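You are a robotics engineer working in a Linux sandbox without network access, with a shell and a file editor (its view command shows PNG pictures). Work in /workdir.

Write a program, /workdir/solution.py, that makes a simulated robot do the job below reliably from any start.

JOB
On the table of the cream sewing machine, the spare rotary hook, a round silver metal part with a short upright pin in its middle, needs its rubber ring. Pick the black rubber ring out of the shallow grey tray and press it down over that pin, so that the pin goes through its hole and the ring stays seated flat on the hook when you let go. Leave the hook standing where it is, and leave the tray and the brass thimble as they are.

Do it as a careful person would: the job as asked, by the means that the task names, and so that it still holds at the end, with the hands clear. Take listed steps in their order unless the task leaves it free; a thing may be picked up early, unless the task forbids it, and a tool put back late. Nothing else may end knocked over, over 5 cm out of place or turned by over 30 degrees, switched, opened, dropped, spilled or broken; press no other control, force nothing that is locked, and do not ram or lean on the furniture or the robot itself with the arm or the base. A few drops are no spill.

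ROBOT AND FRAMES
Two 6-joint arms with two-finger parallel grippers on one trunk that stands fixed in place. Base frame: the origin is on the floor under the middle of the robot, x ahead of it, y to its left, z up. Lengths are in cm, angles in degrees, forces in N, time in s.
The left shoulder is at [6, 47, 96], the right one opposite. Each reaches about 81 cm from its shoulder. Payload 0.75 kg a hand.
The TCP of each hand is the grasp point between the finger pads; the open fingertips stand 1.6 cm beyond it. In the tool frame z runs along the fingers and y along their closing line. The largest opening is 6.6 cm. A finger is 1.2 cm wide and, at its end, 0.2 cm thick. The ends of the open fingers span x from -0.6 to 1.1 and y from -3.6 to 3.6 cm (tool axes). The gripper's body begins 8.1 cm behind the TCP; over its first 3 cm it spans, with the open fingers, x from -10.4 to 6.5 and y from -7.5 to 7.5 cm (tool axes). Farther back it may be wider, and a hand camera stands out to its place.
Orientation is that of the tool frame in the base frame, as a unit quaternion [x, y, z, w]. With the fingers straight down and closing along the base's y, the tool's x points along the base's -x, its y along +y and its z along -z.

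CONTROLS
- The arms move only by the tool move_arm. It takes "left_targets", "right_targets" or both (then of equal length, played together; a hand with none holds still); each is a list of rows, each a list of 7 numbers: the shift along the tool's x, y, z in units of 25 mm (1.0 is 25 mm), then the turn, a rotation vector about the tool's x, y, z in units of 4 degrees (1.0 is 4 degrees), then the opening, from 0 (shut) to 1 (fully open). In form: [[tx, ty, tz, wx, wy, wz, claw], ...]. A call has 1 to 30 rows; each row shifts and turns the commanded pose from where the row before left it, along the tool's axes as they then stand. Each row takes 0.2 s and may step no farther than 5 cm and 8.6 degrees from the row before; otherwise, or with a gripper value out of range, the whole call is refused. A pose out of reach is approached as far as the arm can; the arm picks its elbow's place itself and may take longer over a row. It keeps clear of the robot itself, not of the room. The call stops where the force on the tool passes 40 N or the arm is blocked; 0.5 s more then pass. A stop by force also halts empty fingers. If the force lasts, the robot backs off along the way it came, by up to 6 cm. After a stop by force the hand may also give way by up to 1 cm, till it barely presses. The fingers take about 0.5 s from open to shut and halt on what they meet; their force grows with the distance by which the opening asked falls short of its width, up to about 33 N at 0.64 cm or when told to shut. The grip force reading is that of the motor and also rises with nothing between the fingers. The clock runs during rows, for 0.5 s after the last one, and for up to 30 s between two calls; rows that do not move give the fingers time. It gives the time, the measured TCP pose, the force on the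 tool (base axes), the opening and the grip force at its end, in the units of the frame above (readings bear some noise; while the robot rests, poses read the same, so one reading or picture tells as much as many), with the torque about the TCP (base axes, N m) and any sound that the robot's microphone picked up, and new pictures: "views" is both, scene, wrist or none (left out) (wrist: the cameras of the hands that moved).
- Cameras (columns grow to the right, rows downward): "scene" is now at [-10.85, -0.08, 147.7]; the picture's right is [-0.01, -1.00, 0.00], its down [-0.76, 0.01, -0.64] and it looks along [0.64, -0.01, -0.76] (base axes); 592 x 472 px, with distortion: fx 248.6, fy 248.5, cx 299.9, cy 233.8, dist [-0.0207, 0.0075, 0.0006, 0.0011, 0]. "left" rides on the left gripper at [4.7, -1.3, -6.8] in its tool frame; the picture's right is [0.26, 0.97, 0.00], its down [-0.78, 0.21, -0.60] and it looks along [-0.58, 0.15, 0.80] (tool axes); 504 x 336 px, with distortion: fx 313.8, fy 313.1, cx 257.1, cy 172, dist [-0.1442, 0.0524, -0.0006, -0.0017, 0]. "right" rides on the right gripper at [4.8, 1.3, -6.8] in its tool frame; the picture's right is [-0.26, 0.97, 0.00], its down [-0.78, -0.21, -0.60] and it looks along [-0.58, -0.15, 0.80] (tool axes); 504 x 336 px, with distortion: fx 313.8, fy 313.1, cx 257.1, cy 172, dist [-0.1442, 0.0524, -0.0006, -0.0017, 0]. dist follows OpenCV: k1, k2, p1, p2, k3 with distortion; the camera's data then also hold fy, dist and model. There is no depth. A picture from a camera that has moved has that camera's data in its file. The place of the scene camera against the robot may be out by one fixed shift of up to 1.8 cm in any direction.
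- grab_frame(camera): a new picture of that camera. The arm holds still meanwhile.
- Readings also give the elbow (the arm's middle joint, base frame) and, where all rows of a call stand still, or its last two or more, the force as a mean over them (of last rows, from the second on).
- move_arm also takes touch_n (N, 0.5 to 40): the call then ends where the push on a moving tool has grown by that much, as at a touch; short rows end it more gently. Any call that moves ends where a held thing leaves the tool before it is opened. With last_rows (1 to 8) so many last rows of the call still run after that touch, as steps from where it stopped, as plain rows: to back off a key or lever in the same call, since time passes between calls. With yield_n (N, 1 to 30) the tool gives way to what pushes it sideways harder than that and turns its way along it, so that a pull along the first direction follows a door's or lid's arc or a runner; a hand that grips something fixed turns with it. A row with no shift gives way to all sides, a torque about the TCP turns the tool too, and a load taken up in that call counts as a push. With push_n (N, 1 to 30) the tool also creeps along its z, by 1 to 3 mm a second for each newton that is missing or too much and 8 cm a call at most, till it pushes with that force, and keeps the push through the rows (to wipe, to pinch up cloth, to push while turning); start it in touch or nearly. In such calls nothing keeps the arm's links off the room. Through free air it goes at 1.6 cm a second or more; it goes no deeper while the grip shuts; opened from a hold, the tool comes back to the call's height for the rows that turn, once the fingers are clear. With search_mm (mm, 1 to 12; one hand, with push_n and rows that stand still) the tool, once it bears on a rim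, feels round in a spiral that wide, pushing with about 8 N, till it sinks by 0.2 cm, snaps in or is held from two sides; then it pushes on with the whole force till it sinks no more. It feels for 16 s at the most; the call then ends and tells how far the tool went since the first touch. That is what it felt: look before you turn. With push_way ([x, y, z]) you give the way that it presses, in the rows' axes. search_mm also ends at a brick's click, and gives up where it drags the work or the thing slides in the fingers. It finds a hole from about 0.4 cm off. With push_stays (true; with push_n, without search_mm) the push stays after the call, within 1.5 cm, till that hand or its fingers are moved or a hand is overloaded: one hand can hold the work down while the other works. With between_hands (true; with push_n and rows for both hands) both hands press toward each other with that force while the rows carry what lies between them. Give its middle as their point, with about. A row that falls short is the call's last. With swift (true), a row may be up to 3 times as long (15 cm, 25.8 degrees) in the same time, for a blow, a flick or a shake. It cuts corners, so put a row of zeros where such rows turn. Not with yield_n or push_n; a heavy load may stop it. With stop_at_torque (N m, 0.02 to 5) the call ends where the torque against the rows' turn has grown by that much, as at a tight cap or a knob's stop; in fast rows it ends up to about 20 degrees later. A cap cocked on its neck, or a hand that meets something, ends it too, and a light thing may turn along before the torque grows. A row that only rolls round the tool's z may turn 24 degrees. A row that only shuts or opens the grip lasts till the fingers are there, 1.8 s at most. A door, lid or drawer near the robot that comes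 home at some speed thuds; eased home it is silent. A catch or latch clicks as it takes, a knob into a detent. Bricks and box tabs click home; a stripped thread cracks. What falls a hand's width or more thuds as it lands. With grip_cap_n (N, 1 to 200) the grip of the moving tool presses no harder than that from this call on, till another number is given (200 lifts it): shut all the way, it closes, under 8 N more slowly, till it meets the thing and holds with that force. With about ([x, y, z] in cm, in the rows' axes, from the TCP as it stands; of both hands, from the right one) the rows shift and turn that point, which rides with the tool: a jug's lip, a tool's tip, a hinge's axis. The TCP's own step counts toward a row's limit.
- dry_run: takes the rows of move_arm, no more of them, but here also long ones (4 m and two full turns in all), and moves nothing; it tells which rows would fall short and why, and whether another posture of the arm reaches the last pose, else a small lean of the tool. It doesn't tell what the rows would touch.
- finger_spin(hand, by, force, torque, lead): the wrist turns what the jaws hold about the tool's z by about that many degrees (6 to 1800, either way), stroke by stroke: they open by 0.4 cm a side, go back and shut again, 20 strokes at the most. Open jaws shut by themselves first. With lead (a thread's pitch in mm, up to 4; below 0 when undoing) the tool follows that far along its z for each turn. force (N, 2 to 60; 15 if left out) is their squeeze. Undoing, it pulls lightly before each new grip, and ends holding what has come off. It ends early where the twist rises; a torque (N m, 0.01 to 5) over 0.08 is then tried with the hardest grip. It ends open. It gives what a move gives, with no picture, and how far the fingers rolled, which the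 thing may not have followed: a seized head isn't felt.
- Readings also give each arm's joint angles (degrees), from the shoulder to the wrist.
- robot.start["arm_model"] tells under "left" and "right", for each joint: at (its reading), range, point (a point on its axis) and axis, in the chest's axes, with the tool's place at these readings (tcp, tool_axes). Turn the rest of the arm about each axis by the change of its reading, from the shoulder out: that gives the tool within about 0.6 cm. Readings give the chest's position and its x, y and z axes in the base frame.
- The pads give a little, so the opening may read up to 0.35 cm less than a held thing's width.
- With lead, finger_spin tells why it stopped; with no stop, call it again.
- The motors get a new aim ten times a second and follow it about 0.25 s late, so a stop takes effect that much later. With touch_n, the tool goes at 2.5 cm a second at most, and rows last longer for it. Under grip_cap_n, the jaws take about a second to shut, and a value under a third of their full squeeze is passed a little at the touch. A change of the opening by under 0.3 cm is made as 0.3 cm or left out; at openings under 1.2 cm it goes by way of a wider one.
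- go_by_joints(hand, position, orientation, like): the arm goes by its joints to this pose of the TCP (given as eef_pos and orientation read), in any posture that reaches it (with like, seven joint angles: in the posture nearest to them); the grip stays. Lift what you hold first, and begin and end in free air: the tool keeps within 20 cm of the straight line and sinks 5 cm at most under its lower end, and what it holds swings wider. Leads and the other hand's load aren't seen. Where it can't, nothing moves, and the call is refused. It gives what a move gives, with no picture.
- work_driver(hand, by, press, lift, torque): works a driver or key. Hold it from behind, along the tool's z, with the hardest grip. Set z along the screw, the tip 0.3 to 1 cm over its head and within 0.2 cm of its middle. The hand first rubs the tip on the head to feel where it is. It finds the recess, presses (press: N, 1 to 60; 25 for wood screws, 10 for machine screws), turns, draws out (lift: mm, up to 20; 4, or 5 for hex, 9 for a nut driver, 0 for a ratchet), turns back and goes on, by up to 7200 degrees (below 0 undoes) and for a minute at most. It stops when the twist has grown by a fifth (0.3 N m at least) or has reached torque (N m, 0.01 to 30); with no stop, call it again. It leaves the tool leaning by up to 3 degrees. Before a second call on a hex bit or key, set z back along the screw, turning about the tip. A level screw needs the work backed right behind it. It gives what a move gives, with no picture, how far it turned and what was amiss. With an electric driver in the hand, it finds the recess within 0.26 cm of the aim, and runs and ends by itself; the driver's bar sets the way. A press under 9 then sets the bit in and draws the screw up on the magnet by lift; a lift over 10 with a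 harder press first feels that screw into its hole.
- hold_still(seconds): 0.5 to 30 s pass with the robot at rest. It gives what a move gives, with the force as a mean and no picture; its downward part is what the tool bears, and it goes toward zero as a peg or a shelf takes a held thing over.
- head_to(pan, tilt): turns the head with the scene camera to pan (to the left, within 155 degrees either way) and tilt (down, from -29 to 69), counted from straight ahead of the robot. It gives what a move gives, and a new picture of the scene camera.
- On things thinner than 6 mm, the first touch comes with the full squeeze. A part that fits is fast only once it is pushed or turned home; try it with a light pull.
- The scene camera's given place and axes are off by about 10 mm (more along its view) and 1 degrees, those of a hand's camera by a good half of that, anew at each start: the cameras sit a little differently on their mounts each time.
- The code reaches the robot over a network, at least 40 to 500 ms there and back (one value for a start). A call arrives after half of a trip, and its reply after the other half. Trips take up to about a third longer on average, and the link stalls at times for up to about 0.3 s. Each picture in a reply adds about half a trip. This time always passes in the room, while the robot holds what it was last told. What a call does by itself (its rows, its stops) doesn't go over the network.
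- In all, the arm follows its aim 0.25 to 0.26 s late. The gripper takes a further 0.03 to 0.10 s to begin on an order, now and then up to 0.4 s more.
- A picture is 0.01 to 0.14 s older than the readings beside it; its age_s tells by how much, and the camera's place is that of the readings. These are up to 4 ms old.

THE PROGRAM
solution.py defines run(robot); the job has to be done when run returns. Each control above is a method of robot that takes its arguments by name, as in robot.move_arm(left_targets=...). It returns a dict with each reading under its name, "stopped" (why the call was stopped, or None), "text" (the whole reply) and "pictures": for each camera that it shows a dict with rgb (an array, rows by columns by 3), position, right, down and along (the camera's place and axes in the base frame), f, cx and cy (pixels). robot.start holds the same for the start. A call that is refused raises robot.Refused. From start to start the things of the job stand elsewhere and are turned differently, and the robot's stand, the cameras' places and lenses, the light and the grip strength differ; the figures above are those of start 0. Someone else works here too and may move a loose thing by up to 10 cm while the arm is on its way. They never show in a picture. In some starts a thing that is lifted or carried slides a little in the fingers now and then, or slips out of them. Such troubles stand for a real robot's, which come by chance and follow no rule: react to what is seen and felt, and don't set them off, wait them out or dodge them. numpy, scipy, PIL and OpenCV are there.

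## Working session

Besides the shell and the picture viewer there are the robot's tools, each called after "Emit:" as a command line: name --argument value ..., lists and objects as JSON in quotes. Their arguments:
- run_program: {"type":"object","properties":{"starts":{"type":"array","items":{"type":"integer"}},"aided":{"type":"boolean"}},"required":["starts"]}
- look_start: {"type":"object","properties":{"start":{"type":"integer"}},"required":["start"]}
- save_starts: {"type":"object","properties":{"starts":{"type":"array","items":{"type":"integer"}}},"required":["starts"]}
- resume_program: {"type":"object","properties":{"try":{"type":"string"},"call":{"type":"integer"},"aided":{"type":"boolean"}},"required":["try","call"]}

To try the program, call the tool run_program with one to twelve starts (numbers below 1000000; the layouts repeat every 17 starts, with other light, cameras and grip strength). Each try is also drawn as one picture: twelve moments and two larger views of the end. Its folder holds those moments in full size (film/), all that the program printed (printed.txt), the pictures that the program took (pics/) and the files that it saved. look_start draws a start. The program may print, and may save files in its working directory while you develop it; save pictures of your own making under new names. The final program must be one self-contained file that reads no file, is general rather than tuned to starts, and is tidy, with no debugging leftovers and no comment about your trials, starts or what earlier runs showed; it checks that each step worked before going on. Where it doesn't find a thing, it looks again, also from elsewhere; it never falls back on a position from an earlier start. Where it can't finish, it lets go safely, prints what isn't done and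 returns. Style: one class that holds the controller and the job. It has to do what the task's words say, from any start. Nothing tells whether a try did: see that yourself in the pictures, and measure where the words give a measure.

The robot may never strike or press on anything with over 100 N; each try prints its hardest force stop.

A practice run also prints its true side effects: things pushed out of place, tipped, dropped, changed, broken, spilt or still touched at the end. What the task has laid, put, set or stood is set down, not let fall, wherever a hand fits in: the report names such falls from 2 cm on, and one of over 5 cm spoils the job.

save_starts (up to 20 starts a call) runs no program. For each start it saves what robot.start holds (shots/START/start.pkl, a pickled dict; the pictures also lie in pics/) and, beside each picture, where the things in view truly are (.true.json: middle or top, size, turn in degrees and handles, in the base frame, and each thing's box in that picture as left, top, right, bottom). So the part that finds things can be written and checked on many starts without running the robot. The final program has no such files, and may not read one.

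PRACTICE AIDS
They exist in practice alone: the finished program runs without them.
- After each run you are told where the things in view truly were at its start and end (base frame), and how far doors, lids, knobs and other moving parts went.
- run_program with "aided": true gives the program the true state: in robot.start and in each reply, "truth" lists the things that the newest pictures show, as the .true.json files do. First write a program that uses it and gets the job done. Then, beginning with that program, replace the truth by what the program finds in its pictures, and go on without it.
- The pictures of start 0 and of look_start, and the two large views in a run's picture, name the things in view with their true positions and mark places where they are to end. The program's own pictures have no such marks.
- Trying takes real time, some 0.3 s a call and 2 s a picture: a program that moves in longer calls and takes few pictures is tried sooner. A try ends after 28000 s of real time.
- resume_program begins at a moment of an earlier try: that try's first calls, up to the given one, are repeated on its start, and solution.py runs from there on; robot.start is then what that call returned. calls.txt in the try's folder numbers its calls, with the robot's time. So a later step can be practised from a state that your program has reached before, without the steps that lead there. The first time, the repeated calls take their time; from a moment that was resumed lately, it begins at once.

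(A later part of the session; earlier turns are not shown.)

View /tmp/a.png

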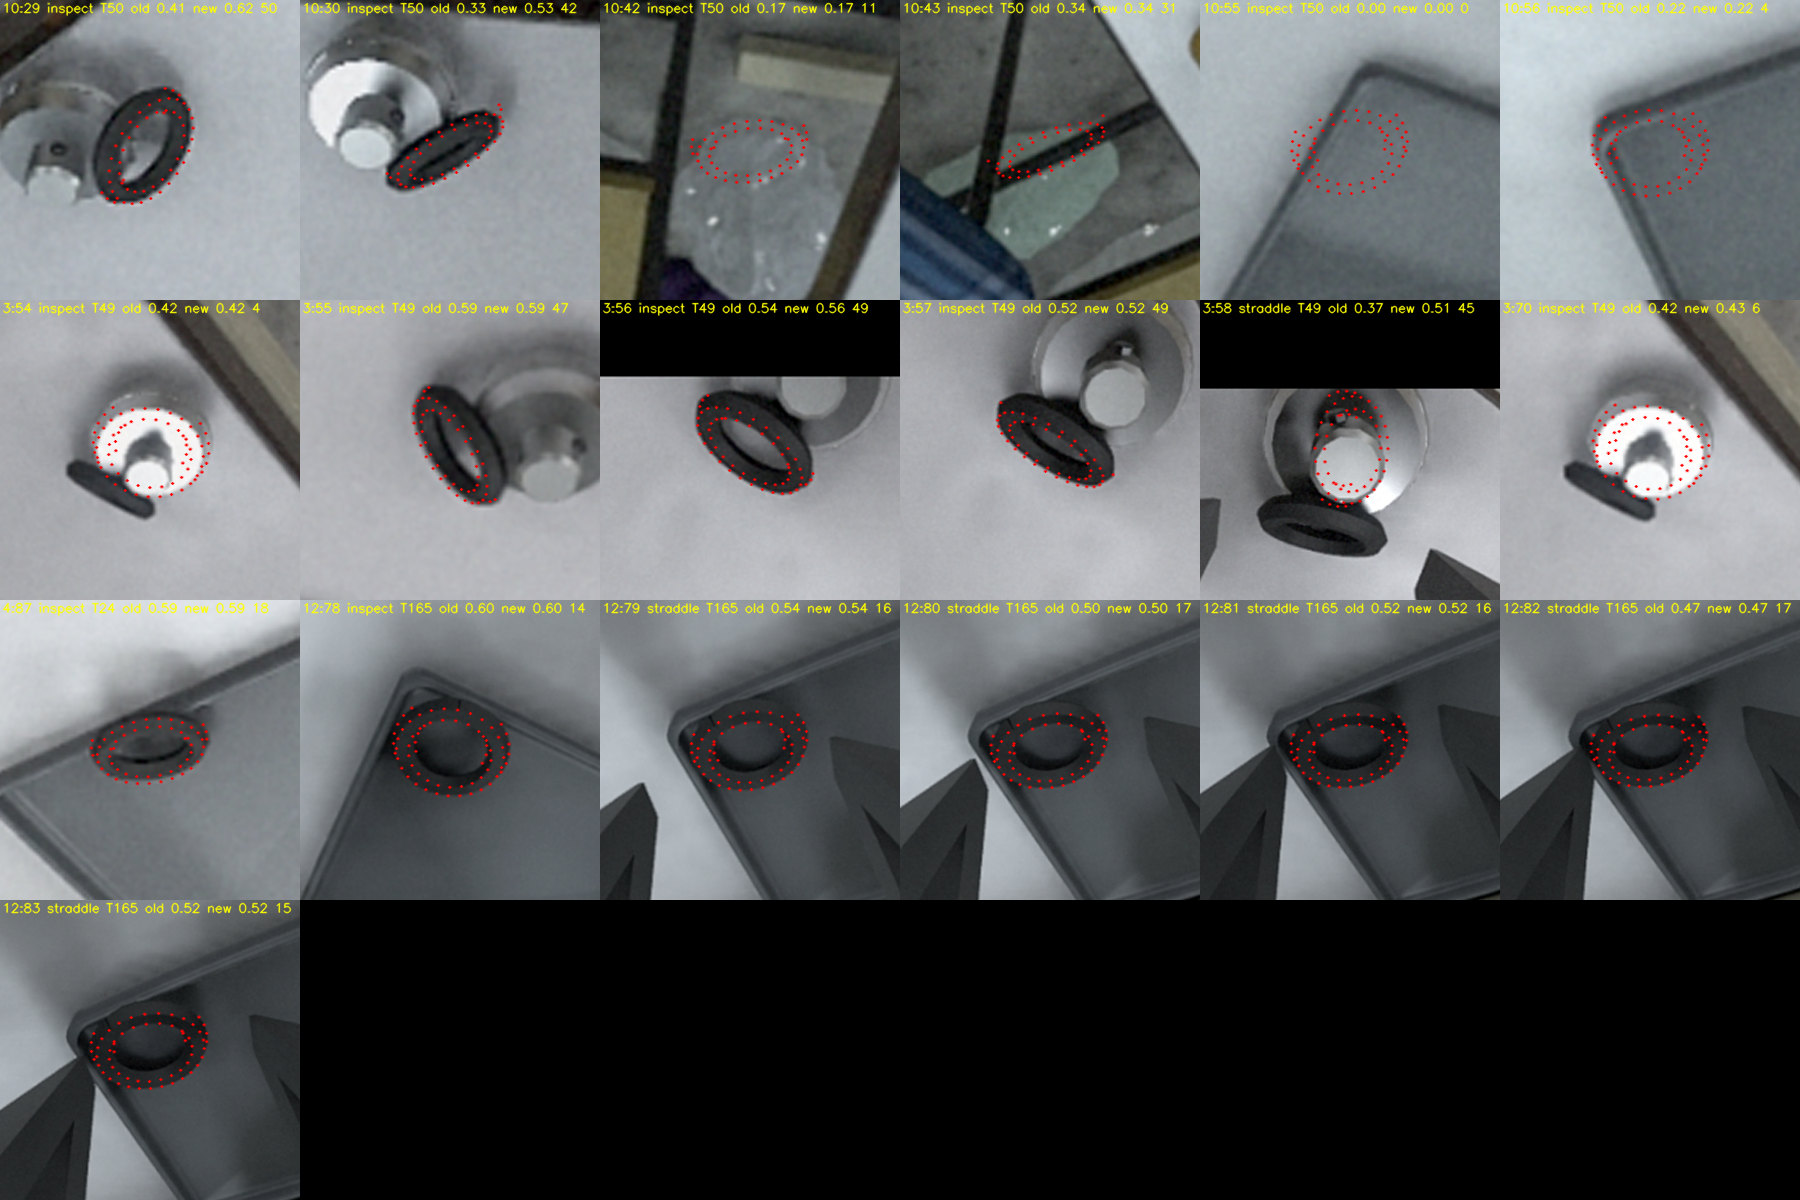

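```bash
cd /workdir/dev && wc -l core.py && sed -n 1,380p core.py
```

```text
773 core.py
"""Takes the rubber ring out of the tray and presses it down over the pin of the rotary hook.

The hand cameras measure ring, hook and fingertips by fitting edge models of them to the
pictures, so every fine move is made relative to the fingertips as they are seen.
Lengths are in cm; a pose is a pair of position and axes.
"""
import itertools

import cv2
import numpy as np
from scipy.spatial.transform import Rotation

UP = np.array([0.0, 0.0, 1.0])
LEVEL = np.eye(3)

SIDE = {"left": 1, "right": -1}
SHOULDER = {hand: np.array([6.0, 47.0 * side, 96.0]) for hand, side in SIDE.items()}
ARM_LENGTH = 60.6
WRIST_REACH = 55.5
HAND_LENGTH = 21.6
MAX_LEAN = np.radians(32)
FULL_REACH = ARM_LENGTH + HAND_LENGTH * np.sin(MAX_LEAN)
SIGHT_ANGLE = np.radians(29)  # between the fingers and the camera's line to their tips
FINGERTIPS = np.array([0.5, 0.0, 1.6])
FULL_OPENING = 6.6
NARROW_OPENING = 4.2
FLOOR_GAP = 0.03
GRIP_FORCE = 14
PRESS_DEPTH = 0.75
INWARD_AIM = 0.04  # the arm gives way outward when the ring brushes the pin

# How far a joint trails its command when it runs down and up. Lifting the shoulder takes more
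# the farther the arm is out.
JOINT_PLAY = np.radians([[-0.2, -0.85, -0.5, -0.3, -0.25, -0.25], [0.2, 0.45, 0.4, 0.3, 0.2, 0.25]])
JOINT_SAG = np.array([0, -0.025, 0, 0, 0, 0])

# Where a hand waits or surveys the table from: inward turn about the shoulder, radius, height.
PARKED = (34, 27, 98)
STATIONS = [(hand, station) for station in ((42, 34, 96), (60, 34, 96), (24, 32, 98), (50, 25, 94))
            for hand in SIDE]

# Profiles of the two round parts, as (radius, height, weight of that edge in a fit).
# The ring's origin is its centre, the hook's the middle of the face that the pin stands on.
PROFILE = {
    "ring": np.array([(1.37, -0.3, 0), (1.5, 0, 1), (1.37, 0.3, 1), (1.06, 0.3, 1), (0.93, 0, 1),
                      (1.06, -0.3, 0)]),
    "hook": np.array([(0, -1.6, 0), (1.6, -1.6, 0), (1.7, -0.48, 0.5), (1.47, 0, 1), (0.65, 0, 1),
                      (0.65, 1.01, 0.5), (0.55, 1.2, 1), (0, 1.2, 0)]),
}
RING_WIDTH = 3.0
RING_MEAN_RADIUS = 1.215
RING_HALF_HEIGHT = 0.3
MAX_RING_TILT = 18
PIN_RADIUS = 0.65
PIN_HEIGHT = 1.2
OVER_PIN = PIN_HEIGHT + RING_HALF_HEIGHT
ROUGH_HEIGHT = {"ring": 73.6, "hook": 74.6}  # only sets the size at which a search begins
LEAD_SCORE = 0.62
SEEN_SCORE = 0.42


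# Geometry

def unit(vector):
    return vector / np.linalg.norm(vector, axis=-1, keepdims=True)


def turn(rotvec):
    return Rotation.from_rotvec(rotvec).as_matrix()


def twist(start, end):
    """Shift and rotation vector from one pose to another."""
    return np.r_[end[0] - start[0], Rotation.from_matrix(end[1] @ start[1].T).as_rotvec()]


def moved(pose, change):
    return pose[0] + change[:3], turn(change[3:]) @ pose[1]


def attitude(heading, lean):
    """Tool axes with a level closing line and the fingers pointing down, leaning ahead."""
    return turn(UP * heading) @ np.diag([-1.0, 1.0, -1.0]) @ turn([0, -lean, 0])


def ahead(heading):
    return np.array([np.cos(heading), np.sin(heading), 0.0])


def apart(a, b):
    """Horizontal distance."""
    return np.linalg.norm((a - b)[:2])


def tilt(axes):
    return np.degrees(np.arccos(np.clip(axes[2, 2], -1, 1)))


def stretch(hand, position, axes):
    """Distance from shoulder to wrist with the fingertips at that pose."""
    return np.linalg.norm(position - HAND_LENGTH * axes[:, 2] - SHOULDER[hand])


# Pictures

def make_view(picture, position, axes):
    """A picture with its camera pose and, per pixel, how far the camera can see."""
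    grey = np.sqrt(picture["rgb"].astype(np.float32).mean(2) + 8)
    return dict(picture, position=position, axes=axes, grey=grey, slopes={},
                free=np.full_like(grey, 1e3))


def project(view, points):
    local = (points - view["position"]) @ view["axes"]
    depth = np.maximum(local[..., 2], 1.0)
    x, y = local[..., 0] / depth, local[..., 1] / depth
    k1, k2, p1, p2, k3 = view["dist"]
    r2 = np.minimum(x * x + y * y, 4.0)
    gain = 1 + r2 * (k1 + r2 * (k2 + r2 * k3))
    u = x * gain + 2 * p1 * x * y + p2 * (r2 + 2 * x * x)
    v = y * gain + 2 * p2 * x * y + p1 * (r2 + 2 * y * y)
    return np.stack([view["f"] * u + view["cx"], view["fy"] * v + view["cy"]], -1)


def sight(view, pixel):
    matrix = np.array([[view["f"], 0, view["cx"]], [0, view["fy"], view["cy"]], [0, 0, 1]])
    plain = cv2.undistortPoints(np.array([[pixel]], float), matrix, np.array(view["dist"], float))
    return view["axes"] @ unit(np.append(plain, 1))


def sample(field, pixels, how=cv2.INTER_LINEAR):
    return cv2.remap(field, np.float32(pixels).reshape(-1, pixels.shape[-2], 2), None, how)


def slopes(view, blur):
    """Brightness gradients in units of the picture's grain, with soft shadows damped."""
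    if blur not in view["slopes"]:
        grey = cv2.GaussianBlur(view["grey"], (0, 0), blur)
        slope = np.dstack([cv2.Sobel(grey, -1, 1, 0), cv2.Sobel(grey, -1, 0, 1)]) / 8
        slope -= 0.8 * cv2.GaussianBlur(slope, (0, 0), 3 * blur)
        view["slopes"][blur] = slope / (np.median(np.linalg.norm(slope, axis=2)) + 0.01 / blur)
    return view["slopes"][blur]


# Edge models: rows of point, tangent, way to the lighter side (zero: either side) and weight

def finger_corners(side, opening, back):
    """The four corners of a finger's cross-section so far back from its tip."""
    at_tip = np.array([(-0.49, 0, 0), (0.49, 0, 0), (0.49, 0.19, 0), (-0.49, 0.19, 0)])
    taper = np.array([(-0.353, 0.097, -1), (0.3, 0.097, -1), (0.205, 0.432, -1), (-0.2, 0.432, -1)])
    return (at_tip + back * taper + [0, opening / 2, 0]) * [1, side, 1]


def finger_edges(opening):
    rows = []
    for side in (-1, 1):
        tip, shaft = finger_corners(side, opening, 0), finger_corners(side, opening, 2)
        for start, end, lighter in ((tip[0], shaft[0], (-1, -side, 0)),
                                    (tip[0], tip[1], (0, -side, 1)),
                                    (tip[2], shaft[2], (1, side, 0))):
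            rows += [np.r_[point, unit(end - start), lighter, 1]
                     for point in np.linspace(start, end, 16)[1:-1]]
    return np.array(rows)


def in_solid(profile, points):
    radius, height = np.hypot(points[..., 0], points[..., 1]), points[..., 2]
    inside = np.zeros(radius.shape, bool)
    for (r0, z0), (r1, z1) in zip(profile, np.roll(profile, -1, 0)):
        if z0 != z1:
            wall = r0 + (height - z0) * (r1 - r0) / (z1 - z0)
            inside ^= ((z0 > height) != (z1 > height)) & (radius < wall)
    return inside


def part_edges(part, eye, density=32):
    """The edges of a part that show from the eye, all in the part's own frame."""
    profile = PROFILE[part][:, :2]
    walls = np.roll(profile, -1, 0) - profile
    bearing, span = np.arctan2(eye[1], eye[0]), np.hypot(*eye[:2])
    rows = []
    for k, (radius, height, weight) in enumerate(PROFILE[part]):
        if not weight:
            continue
        angles = bearing + np.linspace(0, 2 * np.pi, int(density * max(radius, 1)), endpoint=False)
        outward = np.c_[np.cos(angles), np.sin(angles), 0 * angles]
        points = radius * outward + height * UP
        normals = np.array([unit(dz * outward - dr * UP) for dr, dz in walls[[k - 1, k]]])
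        facing = ((eye - points) * normals).sum(2) > 0
        weights, lighter = weight * facing.any(0), 0 * points
        if part == "ring":
            # Darker than what lies behind it, lightest on top; its underside is lost in shadow.
            contour, crest = facing[0] != facing[1], unit(normals.sum(0))
            lighter = np.where(contour[:, None], crest, outward * (RING_MEAN_RADIUS - radius))
            lit = contour & (((eye - points) * crest).sum(1) < 0.6 * span)
            weights = weights * (np.where(contour, 1, 0.7) if height > 0 else lit)
        rows.append(np.c_[points, np.cross(UP, outward), lighter, weights][weights > 0])
        if walls[k, 0] == 0:
            for side in (-1, 1):
                foot = radius * ahead(bearing + side * np.arccos(min(1, radius / span))) + height * UP
                rows += [np.r_[foot + share * walls[k, 1] * UP, UP, 0, 0, 0, weight]
                         for share in np.linspace(0.1, 0.9, density // 4)]
    edges = np.vstack(rows)
    rays = edges[:, None, :3] + unit(eye - edges[:, None, :3]) * np.linspace(0.03, 3, 40)[:, None]
    return edges[~in_solid(profile, rays).any(1)]


def outline(view, edges, pose):
    """Pixels of the edges, and their normals, polarities and weights."""
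    points, tangents, lighter = (edges[:, i:i + 3] @ pose[1].T for i in (0, 3, 6))
    pixels = project(view, pose[0] + points)
    normals = unit((project(view, pose[0] + points + 0.01 * tangents) - pixels)[:, ::-1] * [1, -1])
    signs = np.sign(((project(view, pose[0] + points + 0.01 * lighter) - pixels) * normals).sum(1))
    return [np.float32(values) for values in (pixels, normals, signs, edges[:, 9])]


def hide_behind_fingers(view, tips, opening):
    for side in (-1, 1):
        corners = np.vstack([finger_corners(side, opening, back) for back in (0, 2, 4, 6.5)])
        hull = cv2.convexHull(np.int32(project(view, tips[0] + corners @ tips[1].T)))
        cv2.fillConvexPoly(view["free"], hull, 0)
        cv2.polylines(view["free"], [hull], True, 0, 5)


def behind(view, part, pose):
    """The view with what the ring, or the hook's pin, covers marked as hidden."""
    if part == "ring":
        size, balls = RING_HALF_HEIGHT, [RING_MEAN_RADIUS * ahead(a) for a in np.linspace(0, 2 * np.pi, 60)]
    else:
        size, balls = PIN_RADIUS, [share * PIN_HEIGHT * UP for share in (0.6, 0.8, 1)]
    cover = view["free"].copy()
    for ball in pose[0] + balls @ pose[1].T:
        distance = np.linalg.norm(ball - view["position"])
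        centre = np.int32(project(view, ball)).tolist()
        cv2.circle(cover, centre, int(size * view["f"] / distance) + 4, distance - 0.8, -1)
    return dict(view, free=np.minimum(view["free"], cover))


# Fitting

def across_and_along(slope, normals, signs):
    across = slope[..., 0] * normals[:, 0] + slope[..., 1] * normals[:, 1]
    along = slope[..., 0] * normals[:, 1] - slope[..., 1] * normals[:, 0]
    return np.where(signs == 0, np.abs(across), across * signs), np.abs(along)


def agreement(slope, normals, signs):
    """Near 1 on an edge that runs as the model's does, near 0 on average elsewhere."""
    across, along = across_and_along(slope, normals, signs)
    return (np.maximum(across, 0) ** 2 - along ** 2) / (across ** 2 + along ** 2 + 2)


def strength(slope, normals, signs):
    across, along = across_and_along(slope, normals, signs)
    return np.log1p(np.maximum(across - along, 0))


def fit(view, model, pose, stages):
    """Refines a model's pose; a stage is blur and spreads in pixels and degrees. Gives score, pose."""
    random = np.random.default_rng(0)
    for blur, spread, degrees in stages:
        slope, ray = slopes(view, blur), pose[0] - view["position"]
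        edges = model(-ray @ pose[1])
        pixels, normals, signs, weights = outline(view, edges, pose)
        distances = np.linalg.norm(ray + edges[:, :3] @ pose[1].T, axis=1)
        shown = weights * (sample(view["free"], pixels, cv2.INTER_NEAREST)[0] > distances)
        sideways = np.cross(ray, view["axes"][:, 1]) / view["f"]
        moves = np.zeros((5, 6))
        moves[:3, :3] = sideways, np.cross(unit(ray), sideways), ray / np.linalg.norm(pixels.std(0))
        moves[3:, 3:] = pose[1].T[:2] * np.radians(degrees)
        moves[:3] *= [[spread], [spread], [min(spread, 0.08 * np.linalg.norm(pixels.std(0)))]]
        flow = np.array([outline(view, edges, moved(pose, m / 20))[0] - pixels for m in moves]) * 20
        best = np.zeros((1, 5), np.float32)
        for k in range(7):
            trials = np.repeat(best, 600 // len(best) if k else 3000, 0)
            trials = np.vstack([best, trials + random.standard_normal(trials.shape, np.float32) / 2 ** k])
            merit = strength(sample(slope, pixels + np.tensordot(trials, flow, 1)), normals, signs) @ shown
            best = trials[np.argsort(-merit, kind="stable")[:20 - 3 * k]]
        pose = moved(pose, best[0] @ moves)
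    score = agreement(sample(slope, outline(view, edges, pose)[0]), normals, signs)[0] @ shown
    return score / max(shown.sum(), weights.sum() / 2), pose


def scan(view, part, height, around, within, tile=42):
    """The places at about that height, near a pixel, that look most like the part standing level."""
    rows, columns = view["grey"].shape
    hits = []
    for middle in itertools.product(range(tile // 2, columns, tile), range(tile // 2, rows, tile)):
        ray = sight(view, middle)
        distance = (height - view["position"][2]) / min(ray[2], -1e-3)
        if ray[2] > -0.3 or not 5 < distance < 60 or np.linalg.norm(around - middle) > within + tile / 2:
            continue
        stride = 1 if distance > 20 else 2
        centres = np.array(list(itertools.product(range(-tile // 2, tile // 2, stride), repeat=2))) + middle
        pose = view["position"] + ray * distance, LEVEL
        pixels, normals, signs, weights = outline(view, part_edges(part, -ray * distance, 14), pose)
        options = []
        for scale in (0.86, 0.93, 1, 1.07, 1.15):
            trials = np.float32(centres)[:, None] + np.float32((pixels - middle) * scale)
            scores = agreement(sample(slopes(view, 0.8 * stride), trials), normals, signs) @ weights
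            place = view["position"] + sight(view, centres[scores.argmax()]) * distance / scale
            options.append((scores.max() / weights.sum(), place))
        hits.append(max(options, key=lambda hit: hit[0]))
    return [place for _, place in sorted(hits, key=lambda hit: -hit[0])[:8]]


def plausible(view, part, pose):
    """Rules out a part seen edge-on, one that leans too much and anything the colour of brass."""
    pixels = project(view, pose[0] + np.array(list(itertools.product((-0.6, 0, 0.6), repeat=3))))
    red, _, blue = sample(view["rgb"], pixels)[0].T + 10.0
    return (unit(view["position"] - pose[0]) @ pose[1][:, 2] > 0.3 and np.median(red / blue) < 1.6
            and tilt(pose[1]) < (62 if part == "ring" else 14))


def seeds(view, part, expected, leaning):
    """Poses from which to begin a fit, each with the coarse stages that it needs."""
    if expected is None:
        return [((place, LEVEL), []) for place in scan(view, part, ROUGH_HEIGHT[part], np.zeros(2), np.inf)]
    places = scan(view, part, expected[0][2], project(view, expected[0]), 0.25 * view["f"])
    poses = [(expected, []), (expected, [(2.4, 8, 2)])] + [((place, LEVEL), []) for place in places]
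    if part == "ring":
        hinge = unit(np.cross(expected[0] - view["position"], UP))
        poses += [((expected[0], turn(hinge * np.radians(degrees))), [(1.6, 4, 8)])
                  for degrees in (-30, -15, 0, 15, 30)]
    if leaning:
        poses += [((place, turn(ahead(bearing) * np.radians(38))), [(2.4, 12, 8), (1.6, 4, 6)])
                  for place in [expected[0]] + places[:3] for bearing in np.radians(range(0, 360, 45))]
    return poses


def sightings(view, part, expected=None, leaning=False):
    """Scores and poses of what may be the part, near an expected pose or anywhere, likeliest first."""
    found = []
    for seed, stages in seeds(view, part, expected, leaning):
        score, (place, axes) = fit(view, lambda eye: part_edges(part, eye), seed,
                                   stages + [(0.8, 2, 4), (0.8, 0.4, 1)])
        slack = 1 + 0.12 * np.linalg.norm(place - view["position"])
        if expected is None:
            near, askew = abs(place[2] - ROUGH_HEIGHT[part]) < slack, 0
        else:
            near = np.linalg.norm(place - expected[0]) < 1.6 * slack
            askew = min(tilt(axes), tilt(expected[1].T @ axes), 16)
        if near and plausible(view, part, (place, axes)):
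            found.append((0.005 * askew - score, score, (place, axes)))
    return [sighting[1:] for sighting in sorted(found, key=lambda sighting: sighting[0])]


def clutter(view, centre, heading):
    """How strongly edges show where the fingers of a hand so turned would stand beside the ring."""
    fan = np.array([radius * ahead(heading + np.radians(degrees))
                    for radius in np.linspace(2, 2.9, 10) for degrees in range(60, 121, 5)])
    slope = sample(slopes(view, 1.6), project(view, centre + np.vstack([fan, -fan])))
    return np.log(np.maximum(np.linalg.norm(slope, axis=2) / 3, 1)).mean()


class RingFitter:
    """Controls both arms and does the job."""

    def __init__(self, robot):
        self.robot = robot
        self.state = robot.start
        self.command = {hand: self.tcp(hand) for hand in SIDE}
        self.opening = {hand: FULL_OPENING for hand in SIDE}
        self.play = {hand: JOINT_PLAY.copy() for hand in SIDE}
        self.skew = {hand: (0, LEVEL) for hand in SIDE}  # true against read tool axes, with a count
        self.mount = {hand: self.given_mount(hand) for hand in SIDE}
        self.seen = {}
        self.false_leads = {"ring": [], "hook": []}
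        self.hand, self.lean = None, 0.0
        self.held = None  # the ring's pose between the fingertips
        self.rest = None  # where it was first taken from
        self.tried_swivels = []

    # Readings

    def tcp(self, hand):
        return (np.array(self.state[hand + "_eef_pos"], float),
                Rotation.from_quat(self.state[hand + "_orientation"]).as_matrix())

    def tips(self, hand):
```

```bash
cd /workdir/dev && sed -n '380,$p' core.py
```

```text
    def tips(self, hand):
        position, axes = self.tcp(hand)
        return position + axes @ FINGERTIPS, axes @ self.skew[hand][1]

    def width(self, hand):
        return self.state[hand + "_gripper_width"]

    def joints(self, hand):
        return np.radians(np.delete(self.state[hand + "_joint angles"], 2))

    def jacobian(self, hand, joints):
        model = self.robot.start["arm_model"][hand]
        axes, points, start = (np.delete(model[key], 2, 0) for key in ("axis", "point", "at"))
        rotation, shift, hinges = np.eye(3), np.zeros(3), []
        for axis, point, angle in zip(axes, points, joints - np.radians(start)):
            hinges.append((rotation @ axis, rotation @ point + shift))
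            swing = turn(axis * angle)
            rotation, shift = rotation @ swing, rotation @ (point - swing @ point) + shift
        tcp = rotation @ model["tcp"] + shift
        return np.array([np.r_[np.cross(axis, tcp - point), axis] for axis, point in hinges]).T

    # Motion

    def send(self, hand, poses, **options):
        """Commands TCP poses one after the other. Tells whether the robot ran them to the end."""
        rows, at = [], self.command[hand]
        for pose in poses:
            way = twist(at, pose)
            count = int(max(np.linalg.norm(way[:3]) / 4.8, np.degrees(np.linalg.norm(way[3:])) / 8.2)) + 1
            for step in [way / count] * count:
                rows.append([*(step[:3] @ at[1] / 2.5), *(np.degrees(step[3:] @ at[1]) / 4),
                             self.opening[hand] / FULL_OPENING])
                at = moved(at, step)
        for first in range(0, len(rows), 30):
            targets = {hand + "_targets": np.array(rows[first:first + 30]).tolist()}
            try:
                self.state = self.robot.move_arm(**targets, **options)
                stopped = self.state["stopped"]
            except self.robot.Refused:
                stopped = True
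            if stopped:
                self.command[hand] = self.tcp(hand)
                return False
        self.command[hand] = at
        return True

    def lag(self, hand):
        """How far each joint trails its command."""
        way, joints = twist(self.tcp(hand), self.command[hand]), self.joints(hand)
        rough = np.linalg.solve(self.jacobian(hand, joints), way)
        return np.linalg.solve(self.jacobian(hand, joints + rough / 2), way)

    def move(self, hand, position, axes, step=2.5, within=0.5, tries=3, may_touch=False):
        """Takes the fingertips straight to a pose, leading each joint by the play of its friction."""
        axes = axes @ self.skew[hand][1].T
        goal = position - axes @ FINGERTIPS, axes
        low, high = self.play[hand]
        if stretch(hand, position, axes) > ARM_LENGTH - 1:
            return False
        for _ in range(tries):
            here, joints, lag = self.tcp(hand), self.joints(hand), self.lag(hand)
            way = twist(here, goal)
            count = int(max(np.linalg.norm(way[:3]) / step, np.degrees(np.linalg.norm(way[3:])) / 6)) + 1
            shares = np.sin(np.linspace(0, np.pi / 2, int(1.6 * count) + 2))
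            poses = []
            for before, share in zip(shares, shares[1:]):
                change = np.linalg.solve(self.jacobian(hand, joints), way * (share - before))
                joints = joints + change
                sag = JOINT_SAG * joints
                lag = np.clip(lag + 30 * change, low + sag, high)
                poses.append(moved(moved(here, way * share), self.jacobian(hand, joints + lag / 2) @ lag))
            ran = self.send(hand, poses + poses[-1:] * 2)
            error = np.linalg.norm(self.tips(hand)[0] - position)
            if ran and error > 2:
                # The robot fell short and now counts from where it got to.
                self.command[hand] = moved(self.tcp(hand), twist(goal, poses[-1]))
            elif ran and not may_touch:
                found = np.clip(self.lag(hand), JOINT_PLAY[0] + sag - 0.025, JOINT_PLAY[1] + 0.025)
                rising, falling = lag >= high, lag <= low + sag
                np.copyto(low, np.minimum(found - sag, high - 0.002), where=falling)
                np.copyto(high, np.maximum(found, low + 0.002), where=rising)
            if error < within:
                return True
        return False

    def set_jaws(self, opening):
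        self.opening[self.hand] = opening
        self.send(self.hand, [self.command[self.hand]] * 4, grip_cap_n=GRIP_FORCE)

    def rise(self, hand, height):
        for _ in range(3):
            position, axes = self.tips(hand)
            if position[2] < height - 0.35:
                self.move(hand, np.r_[position[:2], height], axes, step=1.2, tries=1)

    def go_to_station(self, hand, station):
        degrees, radius, height = station
        heading = -SIDE[hand] * np.radians(degrees)
        self.rise(hand, ROUGH_HEIGHT["hook"] + 6)
        self.opening[hand] = FULL_OPENING
        position = np.r_[SHOULDER[hand][:2], height] + radius * ahead(heading)
        self.move(hand, position, attitude(heading, np.radians(-5)), step=4, within=2)

    def heading(self, point):
        way = point - SHOULDER[self.hand]
        return np.arctan2(way[1], way[0])

    def above(self, point, height, swivel=0.0, slope=None):
        """The fingertips' pose so high over a point, drawn back enough to keep it in view."""
        heading = self.heading(point) + swivel
        slope = np.tan(self.lean + np.radians(10)) if slope is None else slope
        return point + height * (UP - slope * ahead(heading)), attitude(heading, self.lean)

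    # Seeing

    def given_mount(self, hand):
        """Score and pose of the hand's camera, relative to the fingertips, before any is measured."""
        picture, (position, axes) = self.robot.start["pictures"][hand], self.tips(hand)
        camera_axes = np.array([picture["right"], picture["down"], picture["along"]]).T
        return 0.0, (picture["position"] - position) @ axes, axes.T @ camera_axes

    def look(self, hand):
        """Takes a picture. The clearest sight of the fingertips so far tells where the camera sits."""
        picture, opening = self.robot.grab_frame(camera=hand)["pictures"][hand], self.width(hand)
        known, eye, camera_axes = self.mount[hand]
        if opening > FULL_OPENING - 0.2:
            score, (offset, _) = fit(make_view(picture, eye, camera_axes), lambda _: finger_edges(opening),
                                     (np.zeros(3), LEVEL), [(4, 18, 0), (2.4, 4, 0), (1.6, 1, 0)])
            if score > max(known, SEEN_SCORE):
                eye = eye - offset
                self.mount[hand] = score, eye, camera_axes
        position, axes = self.tips(hand)
        view = make_view(picture, position + axes @ eye, axes @ camera_axes)
        hide_behind_fingers(view, (position, axes), opening)
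        return view

    def measure(self, part, view=None, within=np.inf):
        """Measures a part near where it should be, and forgets it if it does not show there."""
        view = view or self.look(self.hand)
        expected = self.seen.pop(part)
        for other, pose in self.seen.items():
            view = behind(view, other, pose)
        for score, pose in sightings(view, part, expected):
            if score > SEEN_SCORE and np.linalg.norm(pose[0] - expected[0]) < within:
                self.seen[part] = pose
                return True
        return False

    def level_by(self, part):
        """A part that lies flat shows how far the hand truly tilts against its reading."""
        count = self.skew[self.hand][0]
        (place, part_axes), (position, axes) = self.seen[part], self.tips(self.hand)
        if tilt(part_axes) < (6 if count else 14):
            fix = turn(np.cross(part_axes[:, 2], UP) / min(count + 1, 3))
            self.skew[self.hand] = count + 1, self.tcp(self.hand)[1].T @ fix @ axes
            self.seen[part] = position + fix @ (place - position), fix @ part_axes

    def survey(self):
        """Looks over the table, from more stations if need be, for a lead on each missing part."""
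        leads = {part: (0.0, None) for part in PROFILE if part not in self.seen}
        if leads and self.hand:
            self.go_to_station(self.hand, PARKED)
            self.hand = None
        for hand, station in STATIONS:
            if all(score > LEAD_SCORE for score, _ in leads.values()):
                break
            self.go_to_station(hand, station)
            view = self.look(hand)
            for part in leads:
                doubtful = self.false_leads[part]
                if part == "hook":
                    # From afar the ring passes for a faint hook.
                    doubtful = doubtful + [pose[0] for score, pose in sightings(view, "ring")[:1] if score > 0.5]
                for score, (place, _) in sightings(view, part):
                    ray = place - view["position"]
                    place = place + ray * (ROUGH_HEIGHT[part] - place[2]) / ray[2]
                    score -= 0.15 * sum(apart(place, other) < 4 for other in doubtful)
                    if score > leads[part][0] and min(apart(place, SHOULDER[h]) for h in SIDE) < FULL_REACH:
                        leads[part] = score, place
        self.seen.update({part: (place, LEVEL) for part, (score, place) in leads.items() if score > 0.3})
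        return len(self.seen) == len(PROFILE)

    def look_down_at(self, part, height, slope=None):
        """Measures a part from so high above; if it does not show, looks again from one side."""
        expected = self.seen.pop(part)
        for swivel in (0, SIDE[self.hand] * np.pi / 4):
            if self.move(self.hand, *self.above(expected[0], height, swivel, slope), within=1):
                self.seen[part] = expected
                if self.measure(part):
                    return True
        return False

    def inspect(self, part):
        """Confirms and measures a part from ever closer."""
        lead = self.seen[part][0]
        self.rise(self.hand, lead[2] + 5)
        self.opening[self.hand] = FULL_OPENING
        for height, slope in ((12, 1), (7, None), (4, None)):
            if not self.look_down_at(part, height, slope):
                self.false_leads[part].append(lead)
                return False
            if slope is None:
                self.level_by(part)
        return True

    # The job

    @staticmethod
    def lean_for(hand, places):
        """How far the fingers must lean ahead to reach all the places without stretching the arm."""
        farthest = max(apart(place, SHOULDER[hand]) for place in places)
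        return np.arcsin(np.clip((farthest - WRIST_REACH) / HAND_LENGTH, -1, 1))

    def choose_hand(self):
        leans = {hand: self.lean_for(hand, [place for place, _ in self.seen.values()]) for hand in SIDE}
        hand, other = sorted(SIDE, key=leans.get)
        if self.hand is None or leans[self.hand] > MAX_LEAN:
            self.go_to_station(other, PARKED)
            self.hand = hand
        self.lean = np.clip(leans[self.hand], 0, MAX_LEAN)

    def holding(self):
        return self.held is not None and abs(self.width(self.hand) - RING_WIDTH) < 0.45

    def choose_swivel(self):
        """The turn of the hand with which both fingers find room and meet the ring at one height."""
        view, (centre, ring_axes) = self.look(self.hand), self.seen["ring"]

        def drawback(swivel):
            position, axes = self.grip_pose(0, swivel)
            return (2 * clutter(view, centre, self.heading(centre) + swivel)
                    + 10 * (axes[:, 1] @ ring_axes[:, 2]) ** 2 + 0.2 * abs(swivel)
                    + max(stretch(self.hand, position, axes) - WRIST_REACH - 2, 0)
                    + sum(0.3 for tried in self.tried_swivels if abs(np.sin(swivel - tried)) < 0.25))

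        return min(np.radians(range(-90, 91, 10)), key=drawback)

    def grip_pose(self, height, swivel):
        """A leaning fingertip stands on its rear corner, so the ring has to sit nearer to that."""
        centre, share = self.seen["ring"][0], np.sin(self.lean)
        spot = centre + 0.6 * share * ahead(self.heading(centre) + swivel)
        return self.above(spot + (0.49 * share + FLOOR_GAP - RING_HALF_HEIGHT) * UP, height, swivel)

    def straddle(self):
        """Comes down with a finger on either side of the ring, looking after every step."""
        swivel = self.choose_swivel()
        self.tried_swivels.append(swivel)
        self.opening[self.hand] = NARROW_OPENING
        for height, step, aside, above in ((2.0, 1.2, 1.0, 1.0), (0.8, 0.5, 0.45, 0.5), (0, 0.3, 0.33, 0.12)):
            for _ in range(3):
                self.move(self.hand, *self.grip_pose(height, swivel), step, tries=1, may_touch=not height)
                if not self.measure("ring"):
                    return False
                if height > 1:
                    self.level_by("ring")
                miss = self.tips(self.hand)[0] - self.grip_pose(height, swivel)[0]
                if np.linalg.norm(miss[:2]) < aside and miss[2] < above:
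                    break
            else:
                return False
        return True

    def grip(self):
        """Closes on the outside of the ring and tells whether the opening fits it."""
        if self.rest is None:
            self.rest = self.seen["ring"][0]
        self.set_jaws(0)
        self.note_hold()
        if self.holding():
            self.tried_swivels.clear()
        return self.holding()

    def note_hold(self):
        (position, axes), ring = self.tips(self.hand), self.seen["ring"]
        self.held = (ring[0] - position) @ axes, axes.T @ ring[1]

    def bring(self, place, **options):
        """Takes the held ring's centre to a place."""
        axes = attitude(self.heading(place), self.lean)
        self.move(self.hand, place - axes @ self.held[0], axes, **options)
        position, axes = self.tips(self.hand)
        self.seen["ring"] = position + axes @ self.held[0], axes @ self.held[1]

    def over_hook(self, height, beyond=-INWARD_AIM):
        face = self.seen["hook"][0]
        return face + height * UP + beyond * ahead(self.heading(face))

    def gap(self):
        """How far the ring still is above its seat."""
        return self.seen["ring"][0][2] - self.seen["hook"][0][2] - RING_HALF_HEIGHT

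    def carry(self, place, may_touch=False, **options):
        """Brings the ring to a place and measures it there, and the hook too until they meet."""
        if self.holding():
            self.bring(place, may_touch=may_touch, **options)
        if not self.holding():
            return False
        view, reckoned = self.look(self.hand), self.seen["ring"]
        if not self.measure("ring", view, within=1):
            self.seen["ring"] = reckoned
            return may_touch
        self.note_hold()
        return may_touch or self.measure("hook", view)

    def approach(self):
        """Carries the ring low over the table to where it does not hide the hook."""
        self.rise(self.hand, self.over_hook(OVER_PIN + 0.8)[2])
        height, angle = OVER_PIN + 1.1, self.lean + SIGHT_ANGLE
        return self.carry(self.over_hook(height, (2.3 - height * np.sin(angle)) / np.cos(angle)), step=1.5)

    def thread(self):
        """Centres the ring above the pin and lowers it to its seat; if it sticks, begins again."""
        for tolerance in (0.15, 0.18, 0.22, 0.26, 0.3):
            if tilt(self.seen["ring"][1]) > MAX_RING_TILT:
                break
            for margin in (0.65, 0.25):
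                if not self.carry(self.over_hook(OVER_PIN + margin), step=0.5, tries=1):
                    return False
            if apart(self.seen["ring"][0], self.over_hook(0)) < tolerance:
                for enough in (0.4, 0.8):
                    if not self.carry(self.over_hook(RING_HALF_HEIGHT), may_touch=True, step=0.3, tries=1):
                        return False
                    if self.gap() < enough:
                        return True
        return False

    def press(self):
        """Presses by commanding the soft shoulder joint below the seat, then takes the load off."""
        swing = self.jacobian(self.hand, self.joints(self.hand))[:, 1]
        push = swing * (PRESS_DEPTH + max(self.gap(), 0)) / -swing[2]
        self.send(self.hand, [moved(self.command[self.hand], share * push) for share in (0.3, 0.7, 1, 1, 1)])
        relief = swing * (PRESS_DEPTH + 0.7) / swing[2]
        self.send(self.hand, [moved(self.command[self.hand], share * relief) for share in (0.5, 1)])

    def let_go(self):
        """Opens only a little, since fingertips that touch something drag it along."""
        self.set_jaws(RING_WIDTH + 0.7)
        self.held = None
        self.rise(self.hand, self.tips(self.hand)[0][2] + 2.5)

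    def put_back(self):
        """Sets a ring that is still held down where it lay, and opens the hand."""
        if self.holding():
            self.rise(self.hand, self.rest[2] + 3.4)
            self.bring(self.rest + 3.4 * UP, step=1.5)
            self.bring(self.rest + 0.3 * UP, step=0.5, tries=1, may_touch=True)
            self.seen["ring"] = self.rest, LEVEL
        if self.held is not None:
            if not self.holding():
                self.seen.pop("ring", None)
            self.let_go()

    def seated(self):
        """Looks whether the ring lies flat, round the pin, at the height of the hook's face."""
        seat = self.over_hook(RING_HALF_HEIGHT, 0)
        for height in (3, 5):
            self.seen["ring"] = seat, LEVEL
            if (self.look_down_at("ring", height) and apart(self.seen["ring"][0], seat) < 1.5
                    and abs(self.gap()) < 0.75 and tilt(self.seen["ring"][1]) < 8):
                return True
        return False

    def attempt(self):
        """Goes through the job once. Gives None when it is done, else what went wrong."""
        if not self.survey():
            return "the " + " and the ".join(p for p in PROFILE if p not in self.seen) + " could not be found"
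        self.choose_hand()
        for part in ("hook", "ring"):
            if not self.inspect(part):
                return f"the {part} could not be made out from close by"
            self.choose_hand()
        if not (self.straddle() and self.grip()):
            return "the ring could not be gripped"
        if tilt(self.seen["ring"][1]) > MAX_RING_TILT:
            return "the ring sits askew in the fingers"
        if not (self.approach() and self.thread()):
            return "the ring could not be brought over the pin"
        self.press()
        self.let_go()
        return None if self.seated() else "the ring is not seen to lie flat on the hook"

    def run(self, attempts=8):
        for _ in range(attempts):
            trouble = self.attempt()
            self.put_back()
            if trouble is None:
                break
        if self.hand:
            self.go_to_station(self.hand, PARKED)
        print(f"Not done: {trouble}." if trouble else "Done: the ring is seated on the hook.")


def run(robot):
    RingFitter(robot).run()
```

```bash
cd /workdir/dev && cat wrap.py inject.py build.sh ed.py tr.sh tr2.sh show.py; ls /workdir /workdir/dev
```

```text
# ---- development logging ----
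import pickle, sys, time
np.set_printoptions(precision=2, suppress=True, linewidth=220)
_sightings = sightings
EXTRA = True; LOG = []; LINES = []
def say(*a): LINES.append(' '.join(str(x) for x in a))
def sightings(view, part, expected=None):
    f = _sightings(view, part, expected)
    LOG[-1]['fits'].append((part, expected, f))
    if f:
        other = [s for s, p in f if np.linalg.norm(project(view, p[0]) - project(view, f[0][1][0])) > 12]
        say(f'     {part} {f[0][0]:.2f} (other {max(other + [0]):.2f})', f[0][1][0], np.degrees(f[0][1][1][:2, 2]).round(1))
    else: say('    ', part, 'none')
    return f
class Logged(RingFitter):
    T = {}; moves = []; brief = []
    def truth(s):
        for t in s.state.get('truth', []):
            for k in ('tyre', 'hook', 'tray', 'thimble'):
                if k in t['name']: s.T[k] = t
        return f"| ring {s.T['tyre']['centre']} {s.T['tyre']['tilt']} hook {s.T['hook']['centre'][:2]} tray {s.T.get('tray', {}).get('centre', [])[:2]}" if 'tyre' in s.T and 'hook' in s.T else ''
    def send(s, hand, poses, **o):
        q0 = s.joints(hand)
        ok = super().send(hand, poses, **o)
        fr = sys._getframe(1); names = []
        goal = fr.f_locals.get('position') if fr.f_code.co_name == 'move' else None
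        s.moves.append((hand, q0, s.joints(hand), s.lag(hand), fr.f_locals.get('lag'), fr.f_locals.get('may_touch', True), ok, s.state[hand + '_contact_force'], s.tcp(hand)))
        while fr.f_code.co_name not in ('attempt', 'run'): names.append(fr.f_code.co_name); fr = fr.f_back
        F = np.array(s.state[hand + '_contact_force'])
        say(s.state['time_s'], hand[0], '.'.join(n for n in names[::-1] if n != 'move'), s.tips(hand)[0], '' if goal is None else f'err {s.tips(hand)[0] - goal}', 'lag', np.degrees(s.lag(hand)).round(1), f'F {np.linalg.norm(F):.0f} {F[2]:.0f} w {s.width(hand)}', s.state['stopped'] or '', s.state.get('sound', ''))
        if s.state['stopped']: s.brief.append('STOP:' + names[-1] + '.' + names[0 + (len(names) > 2)] + ':' + str(s.state['stopped']).split(': ')[-1][:30])
        if names[-1] in ('press', 'let_go') and EXTRA: k = dict(s.seen); 'ring' in k and s.measure('ring'); s.seen = k
        return ok
    def look(s, hand):
        v = super().look(hand)
        LINES[-1] += s.truth()
        LOG.append(dict(view={k: x for k, x in v.items() if k not in ('grey', 'slopes', 'free')}, tips=s.tips(hand), width=s.width(hand), fits=[], T=dict(s.T), t=s.state['time_s'], tag=sys._getframe(2).f_code.co_name))
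        return v
    def measure(s, part, view=None, **k):
        ok = super().measure(part, view, **k)
        LOG[-1]['tag'] = tag = sys._getframe(1 + (sys._getframe(1).f_code.co_name == 'look_down_at')).f_code.co_name
        if not ok: s.brief.append('LOST:' + tag + ':' + part)
        if ok and tag in ('carry', 'seated', 'send') and (part == 'hook' or s.gap() < 1):
            say('     ring-hook', s.seen['ring'][0] - s.seen['hook'][0], 'true', np.array(s.T['tyre']['centre']) - s.T['hook']['centre'] - .2 * UP if s.T else '')
        if ok and part == 'ring' and tag in ('carry', 'straddle', 'send'):
            p, R = s.tips(s.hand); LINES[-1] += f" in hand {(s.seen['ring'][0] - p) @ R} corner %.2f" % ((p + R[:, 0] * .49)[2] - s.seen['ring'][0][2] + .3)
        return ok
    def attempt(s):
        r = super().attempt(); say('ATTEMPT', r, s.hand, np.degrees(s.lean)); s.brief.append(f'[{r}]'); return r
def run(robot):
    j = Logged(robot)
    try: j.run(4)
    finally:
        pickle.dump((LOG, j.moves), open('log.pkl', 'wb')); open('trace.txt', 'w').write('\n'.join(LINES) + '\n')
        print(j.hand, 'mount %.2f' % j.mount[j.hand or 'left'][0], round(np.degrees(j.lean)), 'Fmax %.0f' % max(np.linalg.norm(m[7]) for m in j.moves), *j.brief)

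EXTRA = False
CASES = {'by rim': ('tray', (-3.1, 1), .5), 'on rim in': ('tray', (-4.1, -2), 1), 'on rim out': ('tray', (-5.7, 2), 1), 'corner': ('tray', (-3.0, 5.4), .5),
         'by hook': ('hook', (0, 3.5), -.6), 'on hook': ('hook', (2.4, 0), .9), 'far rim': ('tray', (0, -5.6), .5), 'behind hook': ('hook', (3.6, 0), -.6)}
ORDER = ORDERS = None
def place(j, name):
    ref, off, h = CASES[name]
    if not j.survey(): return False
    j.choose_hand()
    for part in ('hook', 'ring'):
        if not j.inspect(part): return False
        j.choose_hand()
    shift = j.seen['ring'][0] - j.T['tyre']['centre']
    if not (j.straddle() and j.grip()): return False
    p = np.array(j.T[ref]['centre']) + shift
    if ref == 'hook':
        p = j.seen['hook'][0] - .2 * UP; a = j.heading(p); p = p + off[0] * ahead(a) + off[1] * ahead(a + np.pi / 2) + h * UP
    else: p = p + [off[0], off[1] * SIDE[j.hand], h]
    j.rise(j.hand, j.over_hook(2.4)[2]); j.bring(np.r_[p[:2], j.over_hook(2.4)[2]]); j.bring(p, step=.5, tries=1, may_touch=True)
    j.let_go(); j.seen.pop('ring'); j.look(j.hand)
    return True
def run(robot):
    j = Logged(robot); j.truth(); names = list(CASES)
    k = int(abs(robot.start['left_eef_pos'][0]) * 100) % len(names)
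    try:
        for name in ORDER or (names[k:] + names[:k])[:4]:
            say('CASE', name)
            if not any(place(j, name) or j.put_back() for _ in range(2)): print('could not place', j.brief); break
            r = dict(j.T['tyre']); j.brief.clear(); n = len(LOG); say('RECOVER', name)
            print(name, r['centre'], r['tilt'], end=' -> '); j.run(5)
            print('   ', n, j.T['tyre']['centre'], j.T['hook']['centre'][:2], j.T['tray']['centre'][:2], *j.brief); j.brief.clear()
    finally:
        pickle.dump((LOG, j.moves), open('log.pkl', 'wb')); open('trace.txt', 'w').write('\n'.join(LINES) + '\n')
#!/bin/sh
cd /workdir/dev; if [ "$1" = final ]; then cp core.py ../solution.py; else cat core.py wrap.py $@ > ../solution.py; fi; python -m py_compile ../solution.py; rm -rf ../__pycache__
class Ed:
    def __init__(s,f): s.f=f; s.s=open(f).read()
    def __enter__(s): return s
    def __exit__(s,t,*a):
        if t is None: open(s.f,'w').write(s.s)
    def rep(s,a,b):
        assert s.s.count(a)==1,(s.s.count(a),a); s.s=s.s.replace(a,b)
    def block(s,a,b,new):
        i=s.s.index(a); j=s.s.index(b,i); s.s=s.s[:i]+new+s.s[j:]
#!/bin/sh
# tr.sh run from_pattern nlines
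grep -m1 -A${3:-30} "$2" /workdir/runs/$1/trace.txt | sed 's/lag \[[^]]*\]//; s/ tray \[.*//; s/thread\.//; s/<genexpr>\.//; s/\.bring//; s/  */ /g; s/(other \([0-9.]*\))/\/\1/' | awk '/^ /{printf " ;%s",$0; next}{printf "\n%s",$0}' | sed 's/; hook \([0-9.]* \/[0-9.]*\) [^;]*/; hook \1/; s/; ring \([0-9.]* \/[0-9.]*\) \[[^]]*\]/; ring \1/'; echo
#!/bin/sh
grep -m1 -A${3:-30} "$2" /workdir/runs/$1/trace.txt | sed 's/lag \[[^]]*\]//; s/ hook \[[^]]*\] tray \[.*//; s/\.look_down_at//; s/\.bring//; s/go_to_//; s/  */ /g; s/(other \([0-9.]*\))/\/\1/' | awk '/^ /{printf " ;%s",$0; next}{printf "\n%s",$0}'; echo
import sys, pickle; from core import *; from data import tile, sheet
# show.py cols crop|full tags runs...
cols=int(sys.argv[1]); mode=sys.argv[2]; tags=sys.argv[3].split(','); ims=[]
for d in sys.argv[4:]:
    d,*rng=d.split(':')
    L=pickle.load(open('/workdir/runs/'+d+'/log.pkl','rb'))[0]
    for i,l in enumerate(L):
        if rng and not int(rng[0])<=i<int(rng[1]): continue
        if tags!=['all'] and l['tag'] not in tags: continue
        v=l['view']; pxs=[]; lab=f"{d[9:]}:{i} {l['tag']}"
        for part,exp,f in l['fits']:
            if f: p=f[0][1]; pxs.append(outline(v,part_edges(part,(v['position']-p[0])@p[1],20),p)[0]); lab+=f' {part[0]}{f[0][0]:.2f}'
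        if mode=='crop' and pxs:
            a=np.vstack(pxs); ims.append(tile(v,pxs,(a.max(0)+a.min(0))/2,np.ptp(a,axis=0).max()*.7,lab,gamma=.7))
        elif mode=='full':
            pxs.append(outline(v,finger_edges(l['width']),l['tips'])[0][::2])
            im=tile(v,pxs,(252,252),252,lab,S=504,gamma=.7)[:336]; ims.append(im)
sheet(ims,cols)
/workdir:
dev
pics
runs
shots
solution.py
start0
summ.py

/workdir/dev:
aid1.py
aid2.py
allfit.py
base.py
build.sh
cl.py
core.py
core_v014.py
core_v017.py
core_v019.py
crop.py
crops.py
data.py
e1.py
e2.py
e3.py
e4.py
e5.py
e6.py
e7.py
ed.py
geo.py
inject.py
lagfit.py
lagstat.py
mont.py
refit.py
sheet.py
show.py
snap.py
steep.py
t1.py
t10.py
t2.py
t3.py
t4.py
t5.py
t6.py
t7.py
t8.py
t9.py
tr.sh
tr2.sh
vis.py
wrap.py
```

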